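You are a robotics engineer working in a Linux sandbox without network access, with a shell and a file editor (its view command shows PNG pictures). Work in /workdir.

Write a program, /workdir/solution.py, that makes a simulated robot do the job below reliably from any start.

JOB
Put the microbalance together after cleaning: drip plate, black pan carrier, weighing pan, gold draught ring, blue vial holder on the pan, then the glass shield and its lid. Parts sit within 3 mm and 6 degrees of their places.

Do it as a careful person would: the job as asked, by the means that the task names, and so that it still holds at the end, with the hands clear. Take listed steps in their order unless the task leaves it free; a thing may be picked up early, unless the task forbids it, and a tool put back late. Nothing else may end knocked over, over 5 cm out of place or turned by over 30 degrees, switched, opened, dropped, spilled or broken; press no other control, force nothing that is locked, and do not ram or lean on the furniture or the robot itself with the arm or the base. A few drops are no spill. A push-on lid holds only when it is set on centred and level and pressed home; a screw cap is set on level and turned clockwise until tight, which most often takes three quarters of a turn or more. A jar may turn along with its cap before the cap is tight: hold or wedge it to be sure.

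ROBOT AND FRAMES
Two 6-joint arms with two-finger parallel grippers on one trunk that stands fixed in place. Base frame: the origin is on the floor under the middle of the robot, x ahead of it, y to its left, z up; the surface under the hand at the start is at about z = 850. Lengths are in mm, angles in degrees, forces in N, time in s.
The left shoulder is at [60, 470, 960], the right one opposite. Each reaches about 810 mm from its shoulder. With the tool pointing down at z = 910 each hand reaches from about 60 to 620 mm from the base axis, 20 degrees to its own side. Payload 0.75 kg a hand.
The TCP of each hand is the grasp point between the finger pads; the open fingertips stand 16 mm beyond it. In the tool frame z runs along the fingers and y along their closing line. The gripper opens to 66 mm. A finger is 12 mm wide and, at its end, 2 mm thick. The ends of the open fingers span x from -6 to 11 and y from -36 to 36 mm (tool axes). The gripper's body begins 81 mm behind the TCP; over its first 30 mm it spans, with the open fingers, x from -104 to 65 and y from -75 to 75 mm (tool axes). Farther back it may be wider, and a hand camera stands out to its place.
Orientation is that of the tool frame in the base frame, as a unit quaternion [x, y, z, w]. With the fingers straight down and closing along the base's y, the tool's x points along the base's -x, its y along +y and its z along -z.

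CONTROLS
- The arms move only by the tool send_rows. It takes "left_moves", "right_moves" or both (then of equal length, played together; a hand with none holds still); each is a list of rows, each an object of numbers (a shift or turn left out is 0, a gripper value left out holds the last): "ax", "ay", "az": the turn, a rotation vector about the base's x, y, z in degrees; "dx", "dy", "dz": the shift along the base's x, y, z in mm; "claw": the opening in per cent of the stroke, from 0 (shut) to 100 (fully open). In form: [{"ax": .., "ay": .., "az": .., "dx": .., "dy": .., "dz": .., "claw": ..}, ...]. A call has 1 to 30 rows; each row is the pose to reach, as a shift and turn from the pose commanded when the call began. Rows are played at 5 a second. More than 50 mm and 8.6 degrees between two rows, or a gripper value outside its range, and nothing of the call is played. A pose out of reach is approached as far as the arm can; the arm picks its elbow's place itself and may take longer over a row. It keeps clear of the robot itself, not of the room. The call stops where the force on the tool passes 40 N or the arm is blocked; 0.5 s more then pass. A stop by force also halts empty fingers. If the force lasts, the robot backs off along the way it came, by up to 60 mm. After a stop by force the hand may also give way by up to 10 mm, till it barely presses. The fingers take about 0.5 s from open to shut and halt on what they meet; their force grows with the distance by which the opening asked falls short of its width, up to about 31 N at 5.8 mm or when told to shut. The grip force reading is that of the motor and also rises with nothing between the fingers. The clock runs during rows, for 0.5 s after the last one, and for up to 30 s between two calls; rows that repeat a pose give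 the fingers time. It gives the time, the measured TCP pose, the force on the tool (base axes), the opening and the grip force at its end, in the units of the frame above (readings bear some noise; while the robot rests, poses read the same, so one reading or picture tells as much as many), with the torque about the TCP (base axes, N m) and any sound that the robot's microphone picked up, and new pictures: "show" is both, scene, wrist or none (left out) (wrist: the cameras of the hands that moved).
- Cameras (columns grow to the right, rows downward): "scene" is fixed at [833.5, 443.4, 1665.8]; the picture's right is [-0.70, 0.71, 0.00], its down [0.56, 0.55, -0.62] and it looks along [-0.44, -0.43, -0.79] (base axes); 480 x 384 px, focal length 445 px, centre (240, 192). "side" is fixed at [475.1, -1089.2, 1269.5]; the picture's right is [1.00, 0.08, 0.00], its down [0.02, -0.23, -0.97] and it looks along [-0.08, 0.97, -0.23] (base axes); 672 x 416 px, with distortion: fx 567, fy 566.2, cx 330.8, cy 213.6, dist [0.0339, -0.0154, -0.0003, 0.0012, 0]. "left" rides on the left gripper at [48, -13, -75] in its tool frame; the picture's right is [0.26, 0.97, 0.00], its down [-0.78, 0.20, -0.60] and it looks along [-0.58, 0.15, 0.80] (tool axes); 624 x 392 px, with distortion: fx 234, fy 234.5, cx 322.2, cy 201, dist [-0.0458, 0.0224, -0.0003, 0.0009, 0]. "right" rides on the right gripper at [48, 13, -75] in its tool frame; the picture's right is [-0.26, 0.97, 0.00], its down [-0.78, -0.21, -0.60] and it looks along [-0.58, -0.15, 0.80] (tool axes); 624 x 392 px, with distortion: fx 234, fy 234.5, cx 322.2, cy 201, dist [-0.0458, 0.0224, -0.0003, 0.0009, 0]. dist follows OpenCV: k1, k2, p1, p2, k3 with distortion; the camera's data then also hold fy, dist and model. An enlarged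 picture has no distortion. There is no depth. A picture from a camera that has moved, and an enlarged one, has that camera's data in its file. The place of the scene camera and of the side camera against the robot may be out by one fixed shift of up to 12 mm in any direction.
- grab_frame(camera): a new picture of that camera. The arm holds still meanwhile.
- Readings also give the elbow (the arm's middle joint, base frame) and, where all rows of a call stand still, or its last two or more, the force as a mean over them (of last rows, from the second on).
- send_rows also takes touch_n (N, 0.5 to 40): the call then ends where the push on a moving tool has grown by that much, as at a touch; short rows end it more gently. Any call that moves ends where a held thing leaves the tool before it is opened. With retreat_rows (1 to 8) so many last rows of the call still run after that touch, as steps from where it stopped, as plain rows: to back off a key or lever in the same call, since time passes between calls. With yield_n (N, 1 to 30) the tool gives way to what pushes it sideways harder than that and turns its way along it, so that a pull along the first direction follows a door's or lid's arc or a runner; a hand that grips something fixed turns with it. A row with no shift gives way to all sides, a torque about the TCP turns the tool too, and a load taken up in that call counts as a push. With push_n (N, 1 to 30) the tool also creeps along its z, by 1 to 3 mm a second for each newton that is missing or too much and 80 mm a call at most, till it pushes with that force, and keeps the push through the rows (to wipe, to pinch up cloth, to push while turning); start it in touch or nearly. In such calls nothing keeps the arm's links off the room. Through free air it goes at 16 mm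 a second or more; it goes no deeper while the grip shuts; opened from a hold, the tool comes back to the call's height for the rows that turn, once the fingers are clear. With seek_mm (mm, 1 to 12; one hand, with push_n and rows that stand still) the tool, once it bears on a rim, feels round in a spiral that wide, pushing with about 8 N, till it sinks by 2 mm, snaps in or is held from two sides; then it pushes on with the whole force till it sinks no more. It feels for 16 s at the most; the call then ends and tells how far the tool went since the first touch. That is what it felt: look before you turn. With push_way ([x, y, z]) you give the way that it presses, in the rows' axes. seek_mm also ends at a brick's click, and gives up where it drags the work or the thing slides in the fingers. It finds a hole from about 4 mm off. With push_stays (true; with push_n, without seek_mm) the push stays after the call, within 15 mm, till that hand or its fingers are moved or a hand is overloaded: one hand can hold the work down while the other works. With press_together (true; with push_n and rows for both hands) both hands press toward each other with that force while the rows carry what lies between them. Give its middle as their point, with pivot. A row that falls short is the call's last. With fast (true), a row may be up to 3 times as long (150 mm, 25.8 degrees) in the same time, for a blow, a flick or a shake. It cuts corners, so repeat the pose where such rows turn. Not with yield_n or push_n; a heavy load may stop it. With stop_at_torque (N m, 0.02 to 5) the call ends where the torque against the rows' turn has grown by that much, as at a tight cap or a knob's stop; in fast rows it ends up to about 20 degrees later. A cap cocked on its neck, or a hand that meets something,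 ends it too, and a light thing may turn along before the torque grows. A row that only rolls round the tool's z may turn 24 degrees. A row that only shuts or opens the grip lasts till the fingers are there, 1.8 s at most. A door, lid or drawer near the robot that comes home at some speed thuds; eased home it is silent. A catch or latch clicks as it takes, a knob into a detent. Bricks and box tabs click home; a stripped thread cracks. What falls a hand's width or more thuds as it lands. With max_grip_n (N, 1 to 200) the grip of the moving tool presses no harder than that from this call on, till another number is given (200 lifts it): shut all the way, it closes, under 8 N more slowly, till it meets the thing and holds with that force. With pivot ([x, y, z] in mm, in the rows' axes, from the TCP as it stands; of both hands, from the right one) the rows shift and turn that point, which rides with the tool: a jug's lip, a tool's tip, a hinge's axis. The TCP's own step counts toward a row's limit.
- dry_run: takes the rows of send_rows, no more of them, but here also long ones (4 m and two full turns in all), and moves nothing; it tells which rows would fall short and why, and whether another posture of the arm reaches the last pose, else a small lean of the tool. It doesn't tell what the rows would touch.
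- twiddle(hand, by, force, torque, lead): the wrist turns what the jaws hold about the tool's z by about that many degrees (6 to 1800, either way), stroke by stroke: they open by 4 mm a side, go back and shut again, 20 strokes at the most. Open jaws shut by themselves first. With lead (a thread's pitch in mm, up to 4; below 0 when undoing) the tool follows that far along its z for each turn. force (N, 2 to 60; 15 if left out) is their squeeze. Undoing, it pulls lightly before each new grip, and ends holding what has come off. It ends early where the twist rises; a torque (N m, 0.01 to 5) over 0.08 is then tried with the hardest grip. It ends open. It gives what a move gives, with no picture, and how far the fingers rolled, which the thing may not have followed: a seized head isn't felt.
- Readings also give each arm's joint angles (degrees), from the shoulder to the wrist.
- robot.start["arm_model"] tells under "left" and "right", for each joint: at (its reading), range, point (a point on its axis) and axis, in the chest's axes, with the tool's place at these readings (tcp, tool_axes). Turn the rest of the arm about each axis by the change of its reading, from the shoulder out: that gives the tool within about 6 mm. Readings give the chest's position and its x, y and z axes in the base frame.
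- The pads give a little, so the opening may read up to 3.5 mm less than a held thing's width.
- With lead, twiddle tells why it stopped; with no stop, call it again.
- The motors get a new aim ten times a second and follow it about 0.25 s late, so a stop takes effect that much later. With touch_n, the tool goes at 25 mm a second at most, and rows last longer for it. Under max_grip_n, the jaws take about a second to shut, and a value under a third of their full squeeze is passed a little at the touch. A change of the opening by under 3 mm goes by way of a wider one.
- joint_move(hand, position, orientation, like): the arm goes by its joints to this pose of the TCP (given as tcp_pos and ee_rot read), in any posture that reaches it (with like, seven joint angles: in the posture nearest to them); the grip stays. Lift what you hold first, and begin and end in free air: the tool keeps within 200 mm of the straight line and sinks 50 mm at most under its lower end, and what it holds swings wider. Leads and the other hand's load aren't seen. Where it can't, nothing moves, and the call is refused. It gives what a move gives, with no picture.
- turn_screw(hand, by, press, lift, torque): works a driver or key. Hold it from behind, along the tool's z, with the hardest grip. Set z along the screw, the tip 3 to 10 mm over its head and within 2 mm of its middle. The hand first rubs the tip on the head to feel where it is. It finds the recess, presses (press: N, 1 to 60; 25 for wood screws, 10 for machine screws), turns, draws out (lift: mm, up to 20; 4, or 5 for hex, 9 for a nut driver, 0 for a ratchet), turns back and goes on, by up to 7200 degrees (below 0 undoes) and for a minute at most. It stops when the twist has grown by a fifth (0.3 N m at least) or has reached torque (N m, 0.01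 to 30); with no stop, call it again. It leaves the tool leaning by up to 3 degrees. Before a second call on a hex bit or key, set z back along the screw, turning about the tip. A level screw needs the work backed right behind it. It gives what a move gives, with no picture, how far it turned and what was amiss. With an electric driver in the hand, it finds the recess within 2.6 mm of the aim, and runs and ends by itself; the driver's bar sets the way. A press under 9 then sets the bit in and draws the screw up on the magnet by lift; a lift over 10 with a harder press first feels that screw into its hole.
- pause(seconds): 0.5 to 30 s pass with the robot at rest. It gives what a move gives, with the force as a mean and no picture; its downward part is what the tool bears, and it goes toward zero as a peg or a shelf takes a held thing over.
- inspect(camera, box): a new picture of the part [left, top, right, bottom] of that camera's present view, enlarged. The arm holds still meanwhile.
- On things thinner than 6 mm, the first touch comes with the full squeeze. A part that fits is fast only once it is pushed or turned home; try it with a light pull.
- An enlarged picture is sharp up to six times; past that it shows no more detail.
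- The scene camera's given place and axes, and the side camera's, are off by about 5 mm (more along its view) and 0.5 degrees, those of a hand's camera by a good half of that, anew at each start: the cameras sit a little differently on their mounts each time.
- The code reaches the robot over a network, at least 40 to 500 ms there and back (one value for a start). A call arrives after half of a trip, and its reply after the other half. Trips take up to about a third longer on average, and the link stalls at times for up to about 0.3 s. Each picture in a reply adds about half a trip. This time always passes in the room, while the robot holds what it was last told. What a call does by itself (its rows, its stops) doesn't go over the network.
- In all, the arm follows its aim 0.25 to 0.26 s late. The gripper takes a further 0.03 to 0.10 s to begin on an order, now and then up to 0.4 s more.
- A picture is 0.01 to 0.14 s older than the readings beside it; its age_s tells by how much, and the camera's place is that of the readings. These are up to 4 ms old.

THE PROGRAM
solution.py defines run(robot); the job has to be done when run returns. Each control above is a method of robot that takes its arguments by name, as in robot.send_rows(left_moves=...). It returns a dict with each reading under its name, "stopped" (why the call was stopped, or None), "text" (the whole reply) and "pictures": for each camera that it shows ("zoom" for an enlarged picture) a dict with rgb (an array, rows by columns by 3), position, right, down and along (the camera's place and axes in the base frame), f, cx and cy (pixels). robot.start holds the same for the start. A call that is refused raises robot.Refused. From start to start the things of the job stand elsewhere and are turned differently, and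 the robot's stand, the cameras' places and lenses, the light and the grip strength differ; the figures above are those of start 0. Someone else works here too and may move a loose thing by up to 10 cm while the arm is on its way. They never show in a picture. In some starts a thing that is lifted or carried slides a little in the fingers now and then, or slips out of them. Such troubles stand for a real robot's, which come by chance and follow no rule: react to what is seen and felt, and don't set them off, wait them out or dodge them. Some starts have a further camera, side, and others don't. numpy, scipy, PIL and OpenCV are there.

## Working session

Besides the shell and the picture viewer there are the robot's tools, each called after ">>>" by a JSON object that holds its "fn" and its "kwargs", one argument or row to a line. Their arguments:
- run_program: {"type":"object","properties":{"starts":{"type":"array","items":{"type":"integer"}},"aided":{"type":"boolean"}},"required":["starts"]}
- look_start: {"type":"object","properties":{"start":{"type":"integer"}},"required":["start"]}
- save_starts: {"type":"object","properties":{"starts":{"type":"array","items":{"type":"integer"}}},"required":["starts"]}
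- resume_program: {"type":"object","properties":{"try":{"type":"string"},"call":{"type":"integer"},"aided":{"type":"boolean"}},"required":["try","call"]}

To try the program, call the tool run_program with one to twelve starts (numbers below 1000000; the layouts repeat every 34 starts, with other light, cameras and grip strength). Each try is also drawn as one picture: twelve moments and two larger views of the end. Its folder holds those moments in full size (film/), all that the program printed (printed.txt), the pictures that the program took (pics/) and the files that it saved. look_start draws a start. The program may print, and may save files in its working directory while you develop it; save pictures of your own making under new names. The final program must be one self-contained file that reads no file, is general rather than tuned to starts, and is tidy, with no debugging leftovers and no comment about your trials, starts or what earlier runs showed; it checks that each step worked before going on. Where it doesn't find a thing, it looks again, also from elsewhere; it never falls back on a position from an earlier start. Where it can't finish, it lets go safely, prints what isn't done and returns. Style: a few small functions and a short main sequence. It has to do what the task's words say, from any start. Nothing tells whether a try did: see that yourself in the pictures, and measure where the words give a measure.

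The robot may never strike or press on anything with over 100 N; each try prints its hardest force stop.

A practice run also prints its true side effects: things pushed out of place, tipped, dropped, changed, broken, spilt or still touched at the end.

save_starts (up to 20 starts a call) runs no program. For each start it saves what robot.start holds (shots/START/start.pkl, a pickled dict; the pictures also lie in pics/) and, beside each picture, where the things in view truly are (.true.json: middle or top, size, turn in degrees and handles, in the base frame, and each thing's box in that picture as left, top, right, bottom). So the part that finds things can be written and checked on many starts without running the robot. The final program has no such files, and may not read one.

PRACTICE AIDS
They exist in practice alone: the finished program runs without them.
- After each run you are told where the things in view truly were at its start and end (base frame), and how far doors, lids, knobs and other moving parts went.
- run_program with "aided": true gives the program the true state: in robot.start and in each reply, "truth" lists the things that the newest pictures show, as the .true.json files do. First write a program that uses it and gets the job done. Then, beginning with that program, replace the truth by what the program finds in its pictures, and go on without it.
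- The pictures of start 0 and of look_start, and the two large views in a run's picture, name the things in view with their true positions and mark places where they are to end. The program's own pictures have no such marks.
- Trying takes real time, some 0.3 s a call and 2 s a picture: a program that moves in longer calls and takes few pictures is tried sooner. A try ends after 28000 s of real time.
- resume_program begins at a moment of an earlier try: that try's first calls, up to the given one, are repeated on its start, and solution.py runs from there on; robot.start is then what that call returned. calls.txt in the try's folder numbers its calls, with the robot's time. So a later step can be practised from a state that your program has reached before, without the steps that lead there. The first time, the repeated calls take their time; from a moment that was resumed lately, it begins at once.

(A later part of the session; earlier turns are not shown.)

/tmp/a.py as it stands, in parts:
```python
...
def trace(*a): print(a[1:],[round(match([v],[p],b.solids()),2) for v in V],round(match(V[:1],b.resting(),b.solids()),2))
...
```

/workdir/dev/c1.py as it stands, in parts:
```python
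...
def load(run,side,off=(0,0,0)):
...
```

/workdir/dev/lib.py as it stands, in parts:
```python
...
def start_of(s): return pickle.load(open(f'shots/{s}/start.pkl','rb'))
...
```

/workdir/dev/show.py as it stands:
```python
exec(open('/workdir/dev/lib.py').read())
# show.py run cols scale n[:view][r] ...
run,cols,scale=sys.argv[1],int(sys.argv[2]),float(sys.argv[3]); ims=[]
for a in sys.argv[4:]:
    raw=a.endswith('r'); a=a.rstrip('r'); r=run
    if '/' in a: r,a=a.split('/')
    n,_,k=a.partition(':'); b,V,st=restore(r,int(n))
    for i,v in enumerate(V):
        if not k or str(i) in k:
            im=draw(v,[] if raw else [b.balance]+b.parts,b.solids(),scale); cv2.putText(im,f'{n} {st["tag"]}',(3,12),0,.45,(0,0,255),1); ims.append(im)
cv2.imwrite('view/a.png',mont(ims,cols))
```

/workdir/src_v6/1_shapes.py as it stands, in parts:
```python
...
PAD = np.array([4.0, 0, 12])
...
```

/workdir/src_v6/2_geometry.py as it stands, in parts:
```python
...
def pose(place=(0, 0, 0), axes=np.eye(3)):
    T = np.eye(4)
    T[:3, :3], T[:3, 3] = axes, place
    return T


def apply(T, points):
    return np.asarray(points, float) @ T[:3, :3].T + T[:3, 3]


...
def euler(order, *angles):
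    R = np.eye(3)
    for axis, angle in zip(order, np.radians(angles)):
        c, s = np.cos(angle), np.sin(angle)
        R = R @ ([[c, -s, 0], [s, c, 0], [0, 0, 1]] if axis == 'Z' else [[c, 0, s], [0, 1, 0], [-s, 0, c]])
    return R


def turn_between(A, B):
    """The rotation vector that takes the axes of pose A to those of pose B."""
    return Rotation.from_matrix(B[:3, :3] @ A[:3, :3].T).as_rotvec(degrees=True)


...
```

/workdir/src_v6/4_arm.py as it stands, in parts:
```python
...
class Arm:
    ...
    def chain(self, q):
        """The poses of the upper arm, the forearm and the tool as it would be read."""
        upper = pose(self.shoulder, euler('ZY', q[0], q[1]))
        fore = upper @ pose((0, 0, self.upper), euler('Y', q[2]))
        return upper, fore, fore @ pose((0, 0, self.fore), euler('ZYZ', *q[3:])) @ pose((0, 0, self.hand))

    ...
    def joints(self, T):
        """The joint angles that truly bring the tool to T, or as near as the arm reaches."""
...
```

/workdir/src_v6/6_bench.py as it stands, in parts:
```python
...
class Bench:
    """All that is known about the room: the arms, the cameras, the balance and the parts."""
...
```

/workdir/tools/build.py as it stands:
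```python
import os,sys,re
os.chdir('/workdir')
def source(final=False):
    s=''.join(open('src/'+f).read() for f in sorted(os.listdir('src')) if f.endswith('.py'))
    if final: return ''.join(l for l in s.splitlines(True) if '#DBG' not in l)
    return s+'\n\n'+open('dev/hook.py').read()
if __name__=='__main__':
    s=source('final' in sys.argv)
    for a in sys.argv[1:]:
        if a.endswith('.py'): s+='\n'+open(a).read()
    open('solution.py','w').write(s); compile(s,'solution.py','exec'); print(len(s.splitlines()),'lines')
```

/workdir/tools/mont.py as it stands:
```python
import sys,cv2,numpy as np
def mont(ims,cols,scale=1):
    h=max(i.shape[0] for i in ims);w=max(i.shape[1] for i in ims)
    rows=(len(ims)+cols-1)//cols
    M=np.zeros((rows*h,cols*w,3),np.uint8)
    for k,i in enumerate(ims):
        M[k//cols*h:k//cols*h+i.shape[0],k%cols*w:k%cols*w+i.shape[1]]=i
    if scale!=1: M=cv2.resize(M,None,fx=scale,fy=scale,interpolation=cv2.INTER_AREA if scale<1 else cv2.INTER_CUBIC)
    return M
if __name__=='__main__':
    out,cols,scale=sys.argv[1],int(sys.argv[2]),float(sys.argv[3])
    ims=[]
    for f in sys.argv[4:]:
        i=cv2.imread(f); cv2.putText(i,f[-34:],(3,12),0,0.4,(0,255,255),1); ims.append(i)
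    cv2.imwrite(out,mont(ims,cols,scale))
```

```bash
cd /workdir && export OMP_NUM_THREADS=1 && python dev/digest.py 019 149 | cut -c1-330 | head -40; grep -n "MOVED\|found\|plan" runs/019_start149/trace.txt | cut -c1-220 | head -12; cat dev/t_look.py
```

```text
== 019_start149

[9] plate R30 c2 sight_hand2.56 P3.52 s1 P4.53 s5 G2.2 L5.63(-1.6,-3.1,106 l3 t31) s5 L6.60(-0.2,-1.4,69 l0 t31) s8 L7.58(0.2,-0.4,53 l2 t31) R8.62 => True [ 0.1 -0.5 0. ] 0.1
[54] carrier R35 c3 <<56 MOVED pan carrier [399.0, -177.0, 862.0] [461.0, -201.0, 862.0] 0>> P10.20x21 <<57 TROUBLE the pan carrier is not where it was>> <<62 found pan carrier True [ 456.6 -213.5 850. ] 0 0 TRUE [[461.0, -201.0, 862.0], 0]>>
[62] carrier R40 c5 P12.17x21 <<65 TROUBLE the pan carrier is not where it was>>
[70] carrier R35 c6 P14.17x21 <<73 TROUBLE the pan carrier is not where it was>>
[78] carrier R45 c7 P16.18x21 <<81 TROUBLE the pan carrier is not where it was>>
[86] carrier R40 c8 P18.17x21 <<89 TROUBLE the pan carrier is not where it was>>
[94] carrier R45 c10 P20.19x21 <<97 TROUBLE the pan carrier is not where it was>>
[102] carrier R50 c10 P22.22x21 <<105 TROUBLE the pan carrier is not where it was>>
[110] carrier R50 c13 P24.24x21 <<113 TROUBLE the pan carrier is not where it was>>
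[118] carrier R55 c14 P26.19x21 <<121 TROUBLE the pan carrier is not where it was>>
[126] carrier R35 c15 P28.18x21 <<129 TROUBLE the pan carrier is not where it was>>
[134] carrier R55 c17 P30.20x21 <<137 TROUBLE the pan carrier is not where it was>>
[142] carrier R40 c17 P32.16x21 <<145 TROUBLE the pan carrier is not where it was>>
[150] carrier R45 c19 P34.20x21 <<153 TROUBLE the pan carrier is not where it was>>
[158] carrier R30 RELAY c20 P36.60x2 s1 P37.60 s5 G36.2 L38.67(-246.7,67.0,47 l2 t30 ERR2.7) s2 L39.68(-245.8,66.9,10 l1 t30 ERR2.9) s2 L40.67(-246.8,68.6,-0 l0 t30 ERR3.4)
[190] carrier L20 c0 sight_hand42.67 P43.71 s1 P44.73 s4 G36.5 L45.58(-5.6,2.4,119 l0 t20) s3 L46.65(-0.3,1.1,91 l1 t20) s6 L47.63(0.3,-0.0,82 l0 t20) <<219 BLOCKED [ 0.3 -0. 13.6]>> s1 L48.64(1.2,-1.2,98 l0 t20) s8 L49.67(-0.1,0.4,68 l0 t20) R50.64 => True [-0.1 0.4 0.1] 0.1
[242] pan L30 c2 P52.60 s1 P53.56 s3 G49.0 L54.54(-6.9,1.3,119 l1 t31) s2 L55.59(-0.2,-0.1,99 l0 t31) s3 L56.58(0.6,-0.2,87 l1 t31) R57.60 => True [ 0.5 -0.1 0.6] 0.4
[275] ring R30 c2 P59.68x5 s1 P60.75 s7 G61.1 L61.69(-12.5,-22.5,144 l2 t32) s7 L62.70(-0.5,-0.8,66 l2 t32) s4 L63.69(0.8,-0.3,55 l0 t32) R64.73 => True [ 0.6 -0.4 0. ] 0.1
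[317] holder L20 c0 P66.71 s1 P67.70 s5 G18.6 L68.53x12(-5.4,7.9,138 l1 t21) s4 L69.51x10(-0.5,1.0,109 l0 t21) s7 L70.56(0.3,-0.2,96 l1 t21) R71.65 => True [ 0.3 -0.2 0.6] 0.1
[357] shield L30 c1 P73.75 s1 P74.77 s5 G2.6 L75.72(-9.9,1.8,132 l3 t32) s5 L76.71(-1.2,-0.2,67 l1 t32) s4 L77.74(-0.3,-0.9,52 l0 t32) R78.74 => True [ 0.1 -0.8 0.2] 0.1
[395] lid L30 c2 P80.67 s1 P81.74 s4 G22.7 L82.59(-1.0,11.9,185 l2 t31) s4 L83.66(0.7,0.6,160 l0 t31) s3 L84.68(0.3,-0.0,145 l0 t31) R85.75 => True [0.5 0.1 0.3] 0.1
41:[9] plan drip plate right cost 1.5 to [476.  28. 902.] 0 -23 tilt 30 from [ 510.3 -165.3  850. ] 0 -23 [ 33.1  36.3  86.2  24.8  32.7 -45. ] [52.6 53.3 45.5  4.7 51.6 -9.4]
130:[54] plan pan carrier right cost 3.2 to [476.  28. 918.] 0 27 tilt 35 from [ 394.1 -190.3  850. ] 0 -174 [ 49.9  24.6 105.6 -50.4  30.   74. ] [ 53.2  54.9  39.6 -10.5  50.1  11.2]
132:[56] MOVED pan carrier [399.0, -177.0, 862.0] [461.0, -201.0, 862.0] 0
164:[62] found pan carrier True [ 456.6 -213.5  850. ] 0 0 TRUE [[461.0, -201.0, 862.0], 0]
166:[62] plan pan carrier right cost 5.0 to [476.  28. 918.] 0 30 tilt 40 from [ 456.6 -213.5  850. ] 0 0 [ 44.8  31.2  97.3 -57.9  36.6  87.5] [ 53.4  51.3  48.1 -13.5  40.6  14.5]
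197:[70] plan pan carrier right cost 6.2 to [476.  28. 918.] 0 27 tilt 35 from [ 456.6 -213.5  850. ] 0 0 [ 43.3  31.7  94.2 -46.9  37.8  76. ] [ 53.2  54.9  39.6 -10.5  50.1  11.2]
228:[78] plan pan carrier right cost 7.4 to [476.  28. 918.] 0 180 tilt 45 from [ 456.6 -213.5  850. ] 0 0 [ 46.3  31.1 100.2 -69.3  36.9  99.5] [ 53.6  48.5  55.1 -18.1  31.9  19.3]
259:[86] plan pan carrier right cost 8.0 to [476.  28. 918.] 0 30 tilt 40 from [ 456.6 -213.5  850. ] 0 0 [ 44.8  31.2  97.3 -57.9  36.6  87.5] [ 53.4  51.3  48.1 -13.5  40.6  14.5]
290:[94] plan pan carrier right cost 10.4 to [476.  28. 918.] 0 180 tilt 45 from [ 456.6 -213.5  850. ] 0 0 [ 46.3  31.1 100.2 -69.3  36.9  99.5] [ 53.6  48.5  55.1 -18.1  31.9  19.3]
321:[102] plan pan carrier right cost 10.4 to [476.  28. 918.] 0 14 tilt 50 from [ 456.6 -213.5  850. ] 0 0 [ 47.7  31.4 102.8 -80.1  38.6 110.9] [ 57.7  50.1  54.6 -43.6  36.7  53.7]
352:[110] plan pan carrier right cost 13.4 to [476.  28. 918.] 0 14 tilt 50 from [ 456.6 -213.5  850. ] 0 0 [ 47.7  31.4 102.8 -80.1  38.6 110.9] [ 57.7  50.1  54.6 -43.6  36.7  53.7]
383:[118] plan pan carrier right cost 13.8 to [476.  28. 918.] 0 -134 tilt 55 from [ 456.6 -213.5  850. ] 0 180 [ 49.   32.2 105.  -89.6  41.7 121.2] [ 58.3  48.7  59.7 -56.   32.3  66.2]
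exec(open('/workdir/dev/lib.py').read())
cv2.setNumThreads(1)
# repeats logged sight_load / sight_part looks with other doubts: t_look.py d1,d2 run/n ...
import io
shown=lambda *a:None
for a in sys.argv[2:]:
    run,n=a.split('/'); out=a
    for doubt in map(float,sys.argv[1].split(',')):
        b,V,st=restore(run,int(n),'before'); args=st['before']['args']
        arm=[x for x in b.arms if x.side==args[0]][0]; _S['log']=io.StringIO(); T0=arm.tool.T
        b.close_ups=lambda *a:(V,[free(c,turn=0.02) for c in b.cameras]); arm.camera.look=lambda *a:V[0]
        t=time.process_time(); err=''
        try:
            if st['tag']=='sight_load':
                b.sight_load(arm,args[-1],doubt); p=arm.load; tb=st['truth']['microbalance']['centre']
                err='err %.1f'%norm(p.middle-b.balance.place-st['truth'][p.name]['centre']+np.array([tb[0]+28,tb[1],850]))
            else: b.sight_part(arm,[p for p in b.parts if p.name==args[1]][0],doubt)
        except Trouble as e: err='FAIL'
        sc=[float(l.split()[-1]) for l in _S['log'].getvalue().splitlines()]
        out+=f' | d{doubt:g} {max(sc):.2f}x{len(sc)} moved {norm(arm.tool.place-T0[:3,3]):.0f} {err} {time.process_time()-t:.0f}s'
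    print(out,flush=True)
```

```bash
cd /workdir && export OMP_NUM_THREADS=1 && grep -n "look" runs/019_start149/trace.txt | grep bias | cut -c1-170 | head -24; python dev/t_look.py 6,12 019_start149/12 019_start149/14 019_start149/16; python dev/show.py 019_start149 2 1 12 14 36 8:0
```

```text
46:[12] look2 sight_hand balance:0.47 shield:0.00 lid:0.57 ring:0.60 holder:0.00 plate:0.58 carrier:0.30 pan:0.00 bias [ 15.  -11.   -3.6] [-2.7  1.3  0.7]
51:[14] look3 sight_part plate:0.52 bias [15.2 -7.9 -8.1] [-3.   0.5  2.8]
56:[16] look4 sight_part plate:0.53 bias [15.3 -7.7 -8.1] [-2.9  0.4  2.8]
78:[27] look5 sight_load plate:0.58,0.66 balance:0.63,0.62 bias [17.8 -7.7 -8.1] [-2.9  1.4  1.8] part [ -1.6  -3.1 105.9] lean 3.1 pad [-0.2 40.7  9.4] tilt 31.2 roll 0.
95:[34] look6 sight_load plate:0.60,0.60 balance:0.54,0.56 bias [17.4 -8.9 -9.2] [-3.1  1.4  2. ] part [-0.2 -1.4 69. ] lean 0.5 pad [-0.1 40.5  9.3] tilt 31.3 roll 0.8 T
121:[44] look7 sight_load plate:0.62,0.56 balance:0.54,0.52 bias [17.4 -9.1 -9.7] [-3.1  1.4  2.1] part [ 0.2 -0.4 53.2] lean 1.5 pad [-0.1 40.6  9.4] tilt 31.3 roll 1.1 
124:[48] look8 released plate:0.62,0.62 bias [17.  -8.9 -9.4] [-3.2  1.4  2.1]
156:[57] look10 sight_part carrier:0.02 bias [17.  -8.9 -9.4] [-3.2  1.4  2.1]
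191:[65] look12 sight_part carrier:0.01 bias [17.  -8.9 -9.4] [-3.2  1.4  2.1]
222:[73] look14 sight_part carrier:0.01 bias [17.  -8.9 -9.4] [-3.2  1.4  2.1]
253:[81] look16 sight_part carrier:0.01 bias [17.  -8.9 -9.4] [-3.2  1.4  2.1]
284:[89] look18 sight_part carrier:0.01 bias [17.  -8.9 -9.4] [-3.2  1.4  2.1]
315:[97] look20 sight_part carrier:0.00 bias [17.  -8.9 -9.4] [-3.2  1.4  2.1]
346:[105] look22 sight_part carrier:0.02 bias [17.  -8.9 -9.4] [-3.2  1.4  2.1]
377:[113] look24 sight_part carrier:0.02 bias [17.  -8.9 -9.4] [-3.2  1.4  2.1]
408:[121] look26 sight_part carrier:0.00 bias [17.  -8.9 -9.4] [-3.2  1.4  2.1]
439:[129] look28 sight_part carrier:0.01 bias [17.  -8.9 -9.4] [-3.2  1.4  2.1]
470:[137] look30 sight_part carrier:0.02 bias [17.  -8.9 -9.4] [-3.2  1.4  2.1]
501:[145] look32 sight_part carrier:0.01 bias [17.  -8.9 -9.4] [-3.2  1.4  2.1]
532:[153] look34 sight_part carrier:0.01 bias [17.  -8.9 -9.4] [-3.2  1.4  2.1]
544:[161] look36 sight_part carrier:0.60 bias [  9.3 -22.5   0.7] [-1.2  2.5  1.6]
549:[163] look37 sight_part carrier:0.60 bias [  8.7 -23.4  -0.3] [-0.9  2.4  1.4]
571:[174] look38 sight_load carrier:0.69,0.62 balance:0.55,0.00 bias [  7.9 -25.1  -2. ] [0.7 3.3 1.3] part [-246.7   67.    46.6] lean 1.9 pad [ 1.6  0.2 20.7] tilt 30.2
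579:[178] look39 sight_load carrier:0.72,0.60 balance:0.00,0.00 bias [  8.1 -26.1  -2.6] [0.7 3.1 1.4] part [-245.8   66.9    9.9] lean 1.0 pad [ 1.6  0.2 20.8] tilt 30.3
019_start149/12 | d6 0.20x21 moved 0 FAIL 3s | d12 0.55x7 moved 27  1s
019_start149/14 | d6 0.17x21 moved 0 FAIL 3s | d12 0.51x2 moved 26  0s
019_start149/16 | d6 0.18x21 moved 0 FAIL 3s | d12 0.30x21 moved 0 FAIL 2s
```

View /workdir/view/a.png

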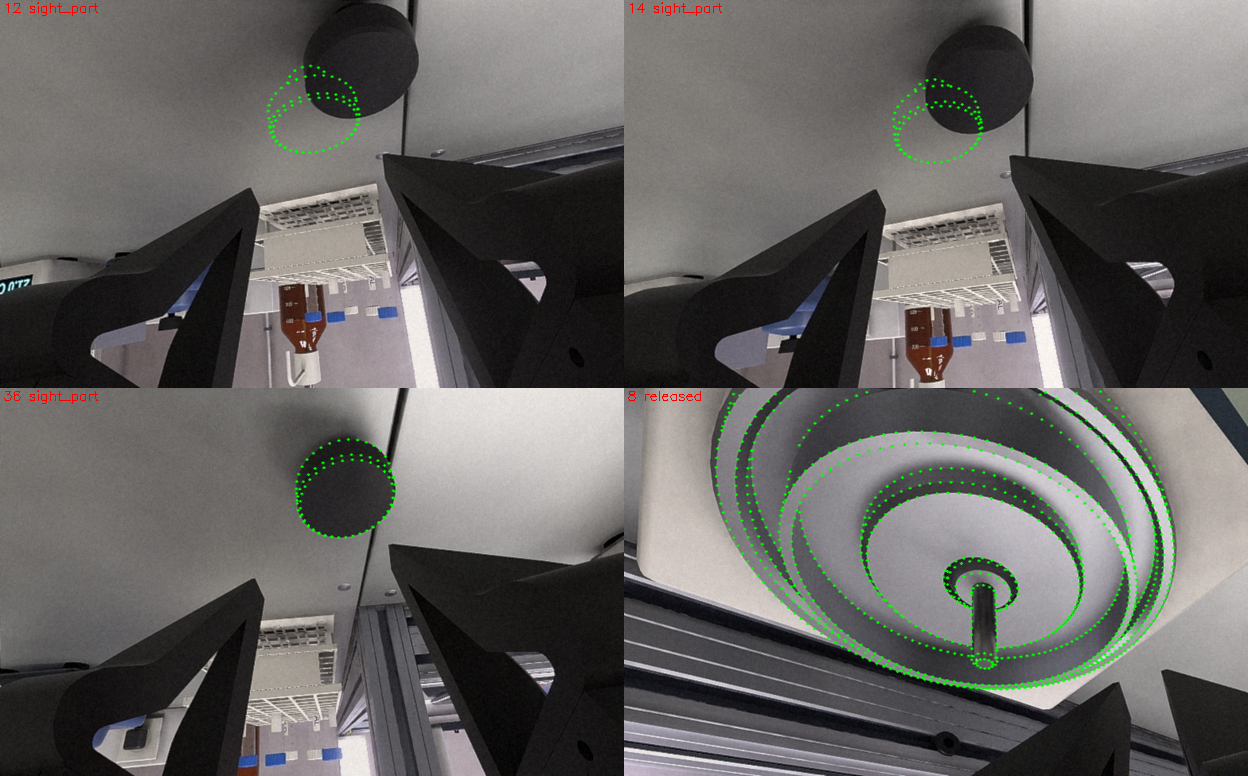

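```bash
cd /workdir; ls dev; ls runs | sed 's/_start.*//' | sort | uniq -c
```

```text
a1.py
a2.py
a3.py
a4.py
a5.py
a6.py
a_load.py
arm_x.py
b1.py
b2.py
bias.pkl
bias2.pkl
c1.py
c2.py
c3.py
c4.py
c5.py
c6.py
c_load.py
digest.py
e1.py
e2.py
e20.py
e3.py
f1.py
f2.py
f3.py
g1.py
g2.py
geo.py
h1.py
hook.py
kin.py
lib.py
o1.py
rows.py
show.py
t_bias.py
t_bias0.py
t_det.py
t_fall.py
t_false.py
t_false2.py
t_flow.py
t_hand.py
t_load.py
t_loads.py
t_look.py
t_plan.py
t_search.py
t_seat.py
t_sur.py
t_trust.py
vis.py
x_noside.py
x_topple.py
xlib.py
      1 003
      1 004
      1 005
      5 006
      2 007
      1 008
      8 009
      4 010
      6 011
     12 012
     12 013
      6 014
      6 016
     10 017
     12 018
     10 019
```

```bash
cd /workdir && cat dev/t_bias.py | head -70
```

```text
exec(open('/workdir/dev/lib.py').read())
D=pickle.load(open('dev/bias2.pkl','rb')); B={}
def ik(a,T):
    L=a.tool.local; a.tool.local=np.eye(4); q=a.joints(T); a.tool.local=L; return q
rows=[]
for run in sorted({d['run'] for d in D}):
    st=start_of(int(run.split('start')[1]))
    if 'b' not in B: B['b']=Bench(types.SimpleNamespace(start=st))
    for a in B['b'].arms:
        m=st['arm_model'][a.side]; a.shoulder=np.array(m['point'][1])+st['chest position']
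        S=[d for d in D if d['run']==run and d['side']==a.side]; prev=None
        for d in S:
            d['qr']=ik(a,d['read']); d['true']=d['read']@d['local']; d['dq']=ik(a,d['true'])-d['qr']
            if prev and d['doubt']==5:
                T0=d['read']@prev['local']; T1=a.chain(d['qr']+prev['dq'])[2]
                # offset carried in the frame before the tool's roll
                Rr=lambda q:pose(axes=euler('Z',q[5])); T2=d['read']@inv(Rr(d['qr']))@Rr(prev['qr'])@prev['local']@inv(Rr(prev['qr']))@Rr(d['qr'])
                e=lambda T:(norm(apply(T,PAD)-apply(d['true'],PAD)),norm(turn_between(T,d['true'])))
                rows.append((run[:3]=='014',*e(T0),*e(T1),*e(T2)))
            prev=d
        if run in sys.argv:
            for d in S:
                if d['doubt']==5: print(a.side,d['n'],d['tag'][6:],d['qr'].round(),d['dq'])
R=np.array(rows,float)
for k in (0,1):
    r=R[R[:,0]==k,1:]; print('topple' if k else 'normal',len(r))
    for p in (50,90,99,100): print(p,np.percentile(r,p,axis=0))
```

```bash
cd /workdir && cat > dev/t_bias3.py <<'EOF'
exec(open('/workdir/dev/lib.py').read())
D=[]
for run in sorted(glob.glob('runs/01[236789]_start*')):
    lines={int(l.split()[1][4:]):l for l in open(run+'/trace.txt') if ' look' in l[:12]}
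    for f in sorted(glob.glob(run+'/look*.pkl')):
        st=pickle.load(open(f,'rb')); bf=st.get('before')
        if not bf or st['tag'] not in('sight_part','sight_load'): continue
        side=bf['args'][0]; doubt=[a for a in bf['args'] if isinstance(a,(int,float))][0]
        L=st['frames'][side+'.tool'][0]
        if np.allclose(L,bf['frames'][side+'.tool'][0]): continue
        D.append(dict(run=run[5:],n=int(f[-7:-4]),tag=st['tag'],side=side,doubt=doubt,read=st['frames'][side+'.read'][0],local=L,prev=bf['frames'][side+'.tool'][0]))
pickle.dump(D,open('dev/bias3.pkl','wb')); print(len(D))
EOF
export OMP_NUM_THREADS=1; time python dev/t_bias3.py
cat > dev/t_bias4.py <<'EOF'
exec(open('/workdir/dev/lib.py').read())
D=pickle.load(open('dev/bias3.pkl','rb'))
b=Bench(types.SimpleNamespace(start=start_of(0)))
def ik(a,T):
    return a.joints(T)
def jac(a,q):
    T=a.chain(q)[2]; J=[]
    for i in range(6):
        U=a.chain(q+np.eye(6)[i]*0.01)[2]; J.append(np.r_[apply(U,PAD)-apply(T,PAD),turn_between(T,U)]/0.01)
    return np.array(J).T
rows=[]; worst=[]; DQ=[]
for run in sorted({d['run'] for d in D}):
    for a in b.arms:
        S=[d for d in D if d['run']==run and d['side']==a.side]; prev=None
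        for d in S:
            d['qr']=ik(a,d['read']); d['true']=d['read']@d['local']; J=jac(a,d['qr'])
            d['e']=np.r_[apply(d['true'],PAD)-apply(d['read'],PAD),turn_between(d['read'],d['true'])]; d['J']=J
            if prev and d['doubt']>2:
                e0=apply(d['read']@d['prev'],PAD)-apply(d['true'],PAD)
                out=[norm(e0),e0[2]]
                # joint offsets from the last sighting, regularised
                W=np.diag([1,1,1,1/.7,1/.7,1/.7])/1.0
                for sq in (2.0,):
                    A=W@prev['J']; dq=np.linalg.solve(A.T@A+np.eye(6)/sq**2,A.T@W@prev['e']); res=prev['e']-prev['J']@dq
                    e1=(J@dq+res-d['e'])[:3]; out+=[norm(e1),e1[2]]
                e2=(prev['e']-d['e'])[:3]; out+=[norm(e2),e2[2]]
                rows.append([run[:3]=='016']+out); worst.append((out[0],run,d['n'],d['tag'],out[2],out[4],prev['qr'].round(),d['qr'].round()))
            prev=d
R=np.array(rows,float)
for k in (0,1):
    r=abs(R[R[:,0]==k,1:]); print('topple' if k else 'normal',len(r),'tool(n,z) joint(n,z) base(n,z)')
    for p in (50,90,99,100): print(p,np.percentile(r,p,axis=0))
for w in sorted(worst,key=lambda w:-w[0])[:10]: print(round(w[0]),*w[1:4],round(w[4]),round(w[5]),w[6],w[7])
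EOF
python dev/t_bias4.py
```

```text
2456
normal 758 tool(n,z) joint(n,z) base(n,z)
50 [4.5 1.2 4.2 1.1 3.2 1.2]
90 [11.1  5.   9.4  4.6  8.7  5.2]
99 [19.1 10.9 17.5 12.2 17.  12.2]
100 [28.4 16.7 43.7 14.8 21.  16.7]
topple 104 tool(n,z) joint(n,z) base(n,z)
50 [7.1 1.7 5.6 1.2 4.7 1.6]
90 [16.6  8.3 10.6  4.7 11.5  8.2]
99 [22.5 13.3 18.7 13.5 17.7 10.5]
100 [26.  14.8 23.4 14.4 21.  18.4]
28 019_start149 59 sight_part 24 10 [ 84.  62.  37. -33.  69.  75.] [ 43.  24.  92.  28.  39. -52.]
26 016_start3 44 sight_load 10 18 [ -1.  39.  77.  -8. 107. -14.] [-61.  28.  87.  48.  36. -66.]
26 019_start152 102 sight_part 7 14 [-21.  47.  57. -43.  64.  78.] [ -69.   35.   90.   61.   43. -102.]
24 019_start152 109 sight_load 8 14 [-64.  39.  79.  21.  30. -40.] [-23.  55.  31. -32.  81.  64.]
23 016_start22 56 sight_load 3 17 [ -90.    9.  129.   75.   58. -130.] [-70.  43.  56.  17. 111.  37.]
22 019_start152 89 sight_part 2 10 [-47.  39.  77. -25.  39.  38.] [-68.  32.  92.  52.  42. -95.]
22 016_start22 67 sight_part 5 13 [-69.  39.  66.  19.  96.  33.] [-45.  40.  75.  49.  46. -78.]
21 019_start152 94 sight_part 7 10 [-23.  46.  50. -17.  49.  24.] [-46.  40.  74. -24.  39.  38.]
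20 016_start0 19 sight_part 10 15 [ -74.   33.   99.   86.   45. -121.] [-51.  58.  41.   1.  53.  -4.]
20 016_start26 47 sight_part 4 13 [-42.  46.  60.  -2.  34.   7.] [-70.  41.  65.  20. 116.  30.]
real	0m7.676s
user	0m1.345s
sys	0m2.602s
```

```bash
cd /workdir && cat > dev/t_bias5.py <<'EOF'
exec(open('/workdir/dev/lib.py').read())
D=pickle.load(open('dev/bias3.pkl','rb'))
b=Bench(types.SimpleNamespace(start=start_of(0)))
res={}
def carry(prev,read,back,Rz=np.eye(3),Rr=None):
    # offset of a point `back` behind the tcp and the turn are kept in base axes (turned by Rz)
    P=np.array([0,0,-back]); d=apply(prev['true'],P)-apply(prev['read'],P); R=prev['true'][:3,:3]@prev['read'][:3,:3].T
    Rr=Rz if Rr is None else Rr
    A=Rr@R@Rr.T@read[:3,:3]; return pose(apply(read,P)+Rz@d-A@P,A)
for run in sorted({d['run'] for d in D}):
    for a in b.arms:
        S=[d for d in D if d['run']==run and d['side']==a.side]; prev=None
        for d in S:
            d['q']=a.joints(d['read']); d['true']=d['read']@d['local']
            if prev:
                Rz=euler('Z',d['q'][0]-prev['q'][0]); Rt=d['read'][:3,:3]@prev['read'][:3,:3].T
                Rw=Rt if 0 else (d['read'][:3,:3]@euler('Z',-d['q'][5]))@(prev['read'][:3,:3]@euler('Z',-prev['q'][5])).T
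                M={'tool':d['read']@prev['local'],'base0':carry(prev,d['read'],0),'base100':carry(prev,d['read'],100),'base200':carry(prev,d['read'],200),
                   'plane0':carry(prev,d['read'],0,Rz),'plane100':carry(prev,d['read'],100,Rz),'plane200':carry(prev,d['read'],200,Rz),'b200+tool':carry(prev,d['read'],200,np.eye(3),Rt),'b0+tool':carry(prev,d['read'],0,np.eye(3),Rt),'b0+plane':carry(prev,d['read'],0,np.eye(3),Rz),'b200+plane':carry(prev,d['read'],200,np.eye(3),Rz)}
                for k,T in M.items():
                    e=apply(T,PAD)-apply(d['true'],PAD)
                    res.setdefault((d['doubt']>2,k),[]).append([norm(e),abs(e[2]),norm(turn_between(T,d['true']))])
            prev=d
np.set_printoptions(precision=2)
for (rough,k),r in sorted(res.items()): print(rough,k.ljust(11),len(r),*(np.percentile(r,p,axis=0) for p in (50,90,99,100)))
EOF
export OMP_NUM_THREADS=1; python dev/t_bias5.py
```

```text
False b0+plane    1489 [0.51 0.21 0.19] [1.25 0.67 0.41] [2.57 1.41 0.92] [4.61 3.67 3.45]
False b0+tool     1489 [0.51 0.21 0.18] [1.26 0.67 0.44] [2.59 1.41 1.02] [4.63 3.67 3.45]
False b200+plane  1489 [0.47 0.19 0.19] [1.19 0.57 0.41] [2.57 1.46 0.92] [5.66 4.8  3.45]
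False b200+tool   1489 [0.5  0.19 0.18] [1.21 0.59 0.44] [2.63 1.36 1.02] [5.12 4.76 3.45]
False base0       1489 [0.51 0.2  0.18] [1.25 0.67 0.42] [2.57 1.41 0.93] [4.6  3.67 3.45]
False base100     1489 [0.47 0.19 0.18] [1.17 0.61 0.42] [2.56 1.39 0.93] [4.45 4.22 3.45]
False base200     1489 [0.48 0.19 0.18] [1.17 0.57 0.42] [2.54 1.45 0.93] [5.51 4.76 3.45]
False plane0      1489 [0.52 0.21 0.19] [1.27 0.67 0.41] [2.65 1.41 0.92] [4.47 3.67 3.45]
False plane100    1489 [0.48 0.19 0.19] [1.19 0.59 0.41] [2.58 1.39 0.92] [4.47 4.24 3.45]
False plane200    1489 [0.48 0.19 0.19] [1.19 0.57 0.41] [2.68 1.46 0.92] [5.5  4.8  3.45]
False tool        1489 [0.52 0.23 0.18] [1.29 0.77 0.44] [2.62 1.6  1.02] [4.71 3.85 3.45]
True b0+plane    862 [3.3  1.22 0.98] [8.99 5.43 2.4 ] [17.08 12.34  4.53] [20.84 17.96  6.3 ]
True b0+tool     862 [3.34 1.25 1.21] [9.26 5.55 3.23] [17.28 12.42  5.51] [21.15 17.9   9.01]
True b200+plane  862 [3.72 0.9  0.98] [7.78 2.98 2.4 ] [18.28 11.76  4.53] [25.84 16.14  6.3 ]
True b200+tool   862 [4.1  1.23 1.21] [12.44  5.16  3.23] [21.31 12.43  5.51] [29.19 16.63  9.01]
True base0       862 [3.31 1.23 1.4 ] [9.09 5.41 2.86] [17.25 12.38  4.57] [20.81 17.98  5.78]
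True base100     862 [3.22 0.92 1.4 ] [7.97 3.81 2.86] [17.21 11.38  4.57] [20.7  15.03  5.78]
True base200     862 [3.49 1.16 1.4 ] [7.94 3.06 2.86] [17.58 10.62  4.57] [24.83 14.53  5.78]
True plane0      862 [4.17 1.22 0.98] [9.67 5.43 2.4 ] [18.19 12.34  4.53] [24.31 17.96  6.3 ]
True plane100    862 [3.98 0.84 0.98] [8.47 3.67 2.4 ] [17.57 12.31  4.53] [23.   14.76  6.3 ]
True plane200    862 [4.26 0.9  0.98] [9.29 2.98 2.4 ] [17.3  11.76  4.53] [23.15 16.14  6.3 ]
True tool        862 [4.7  1.23 1.21] [12.02  5.56  3.23] [20.61 12.19  5.51] [28.4  17.2   9.01]
```

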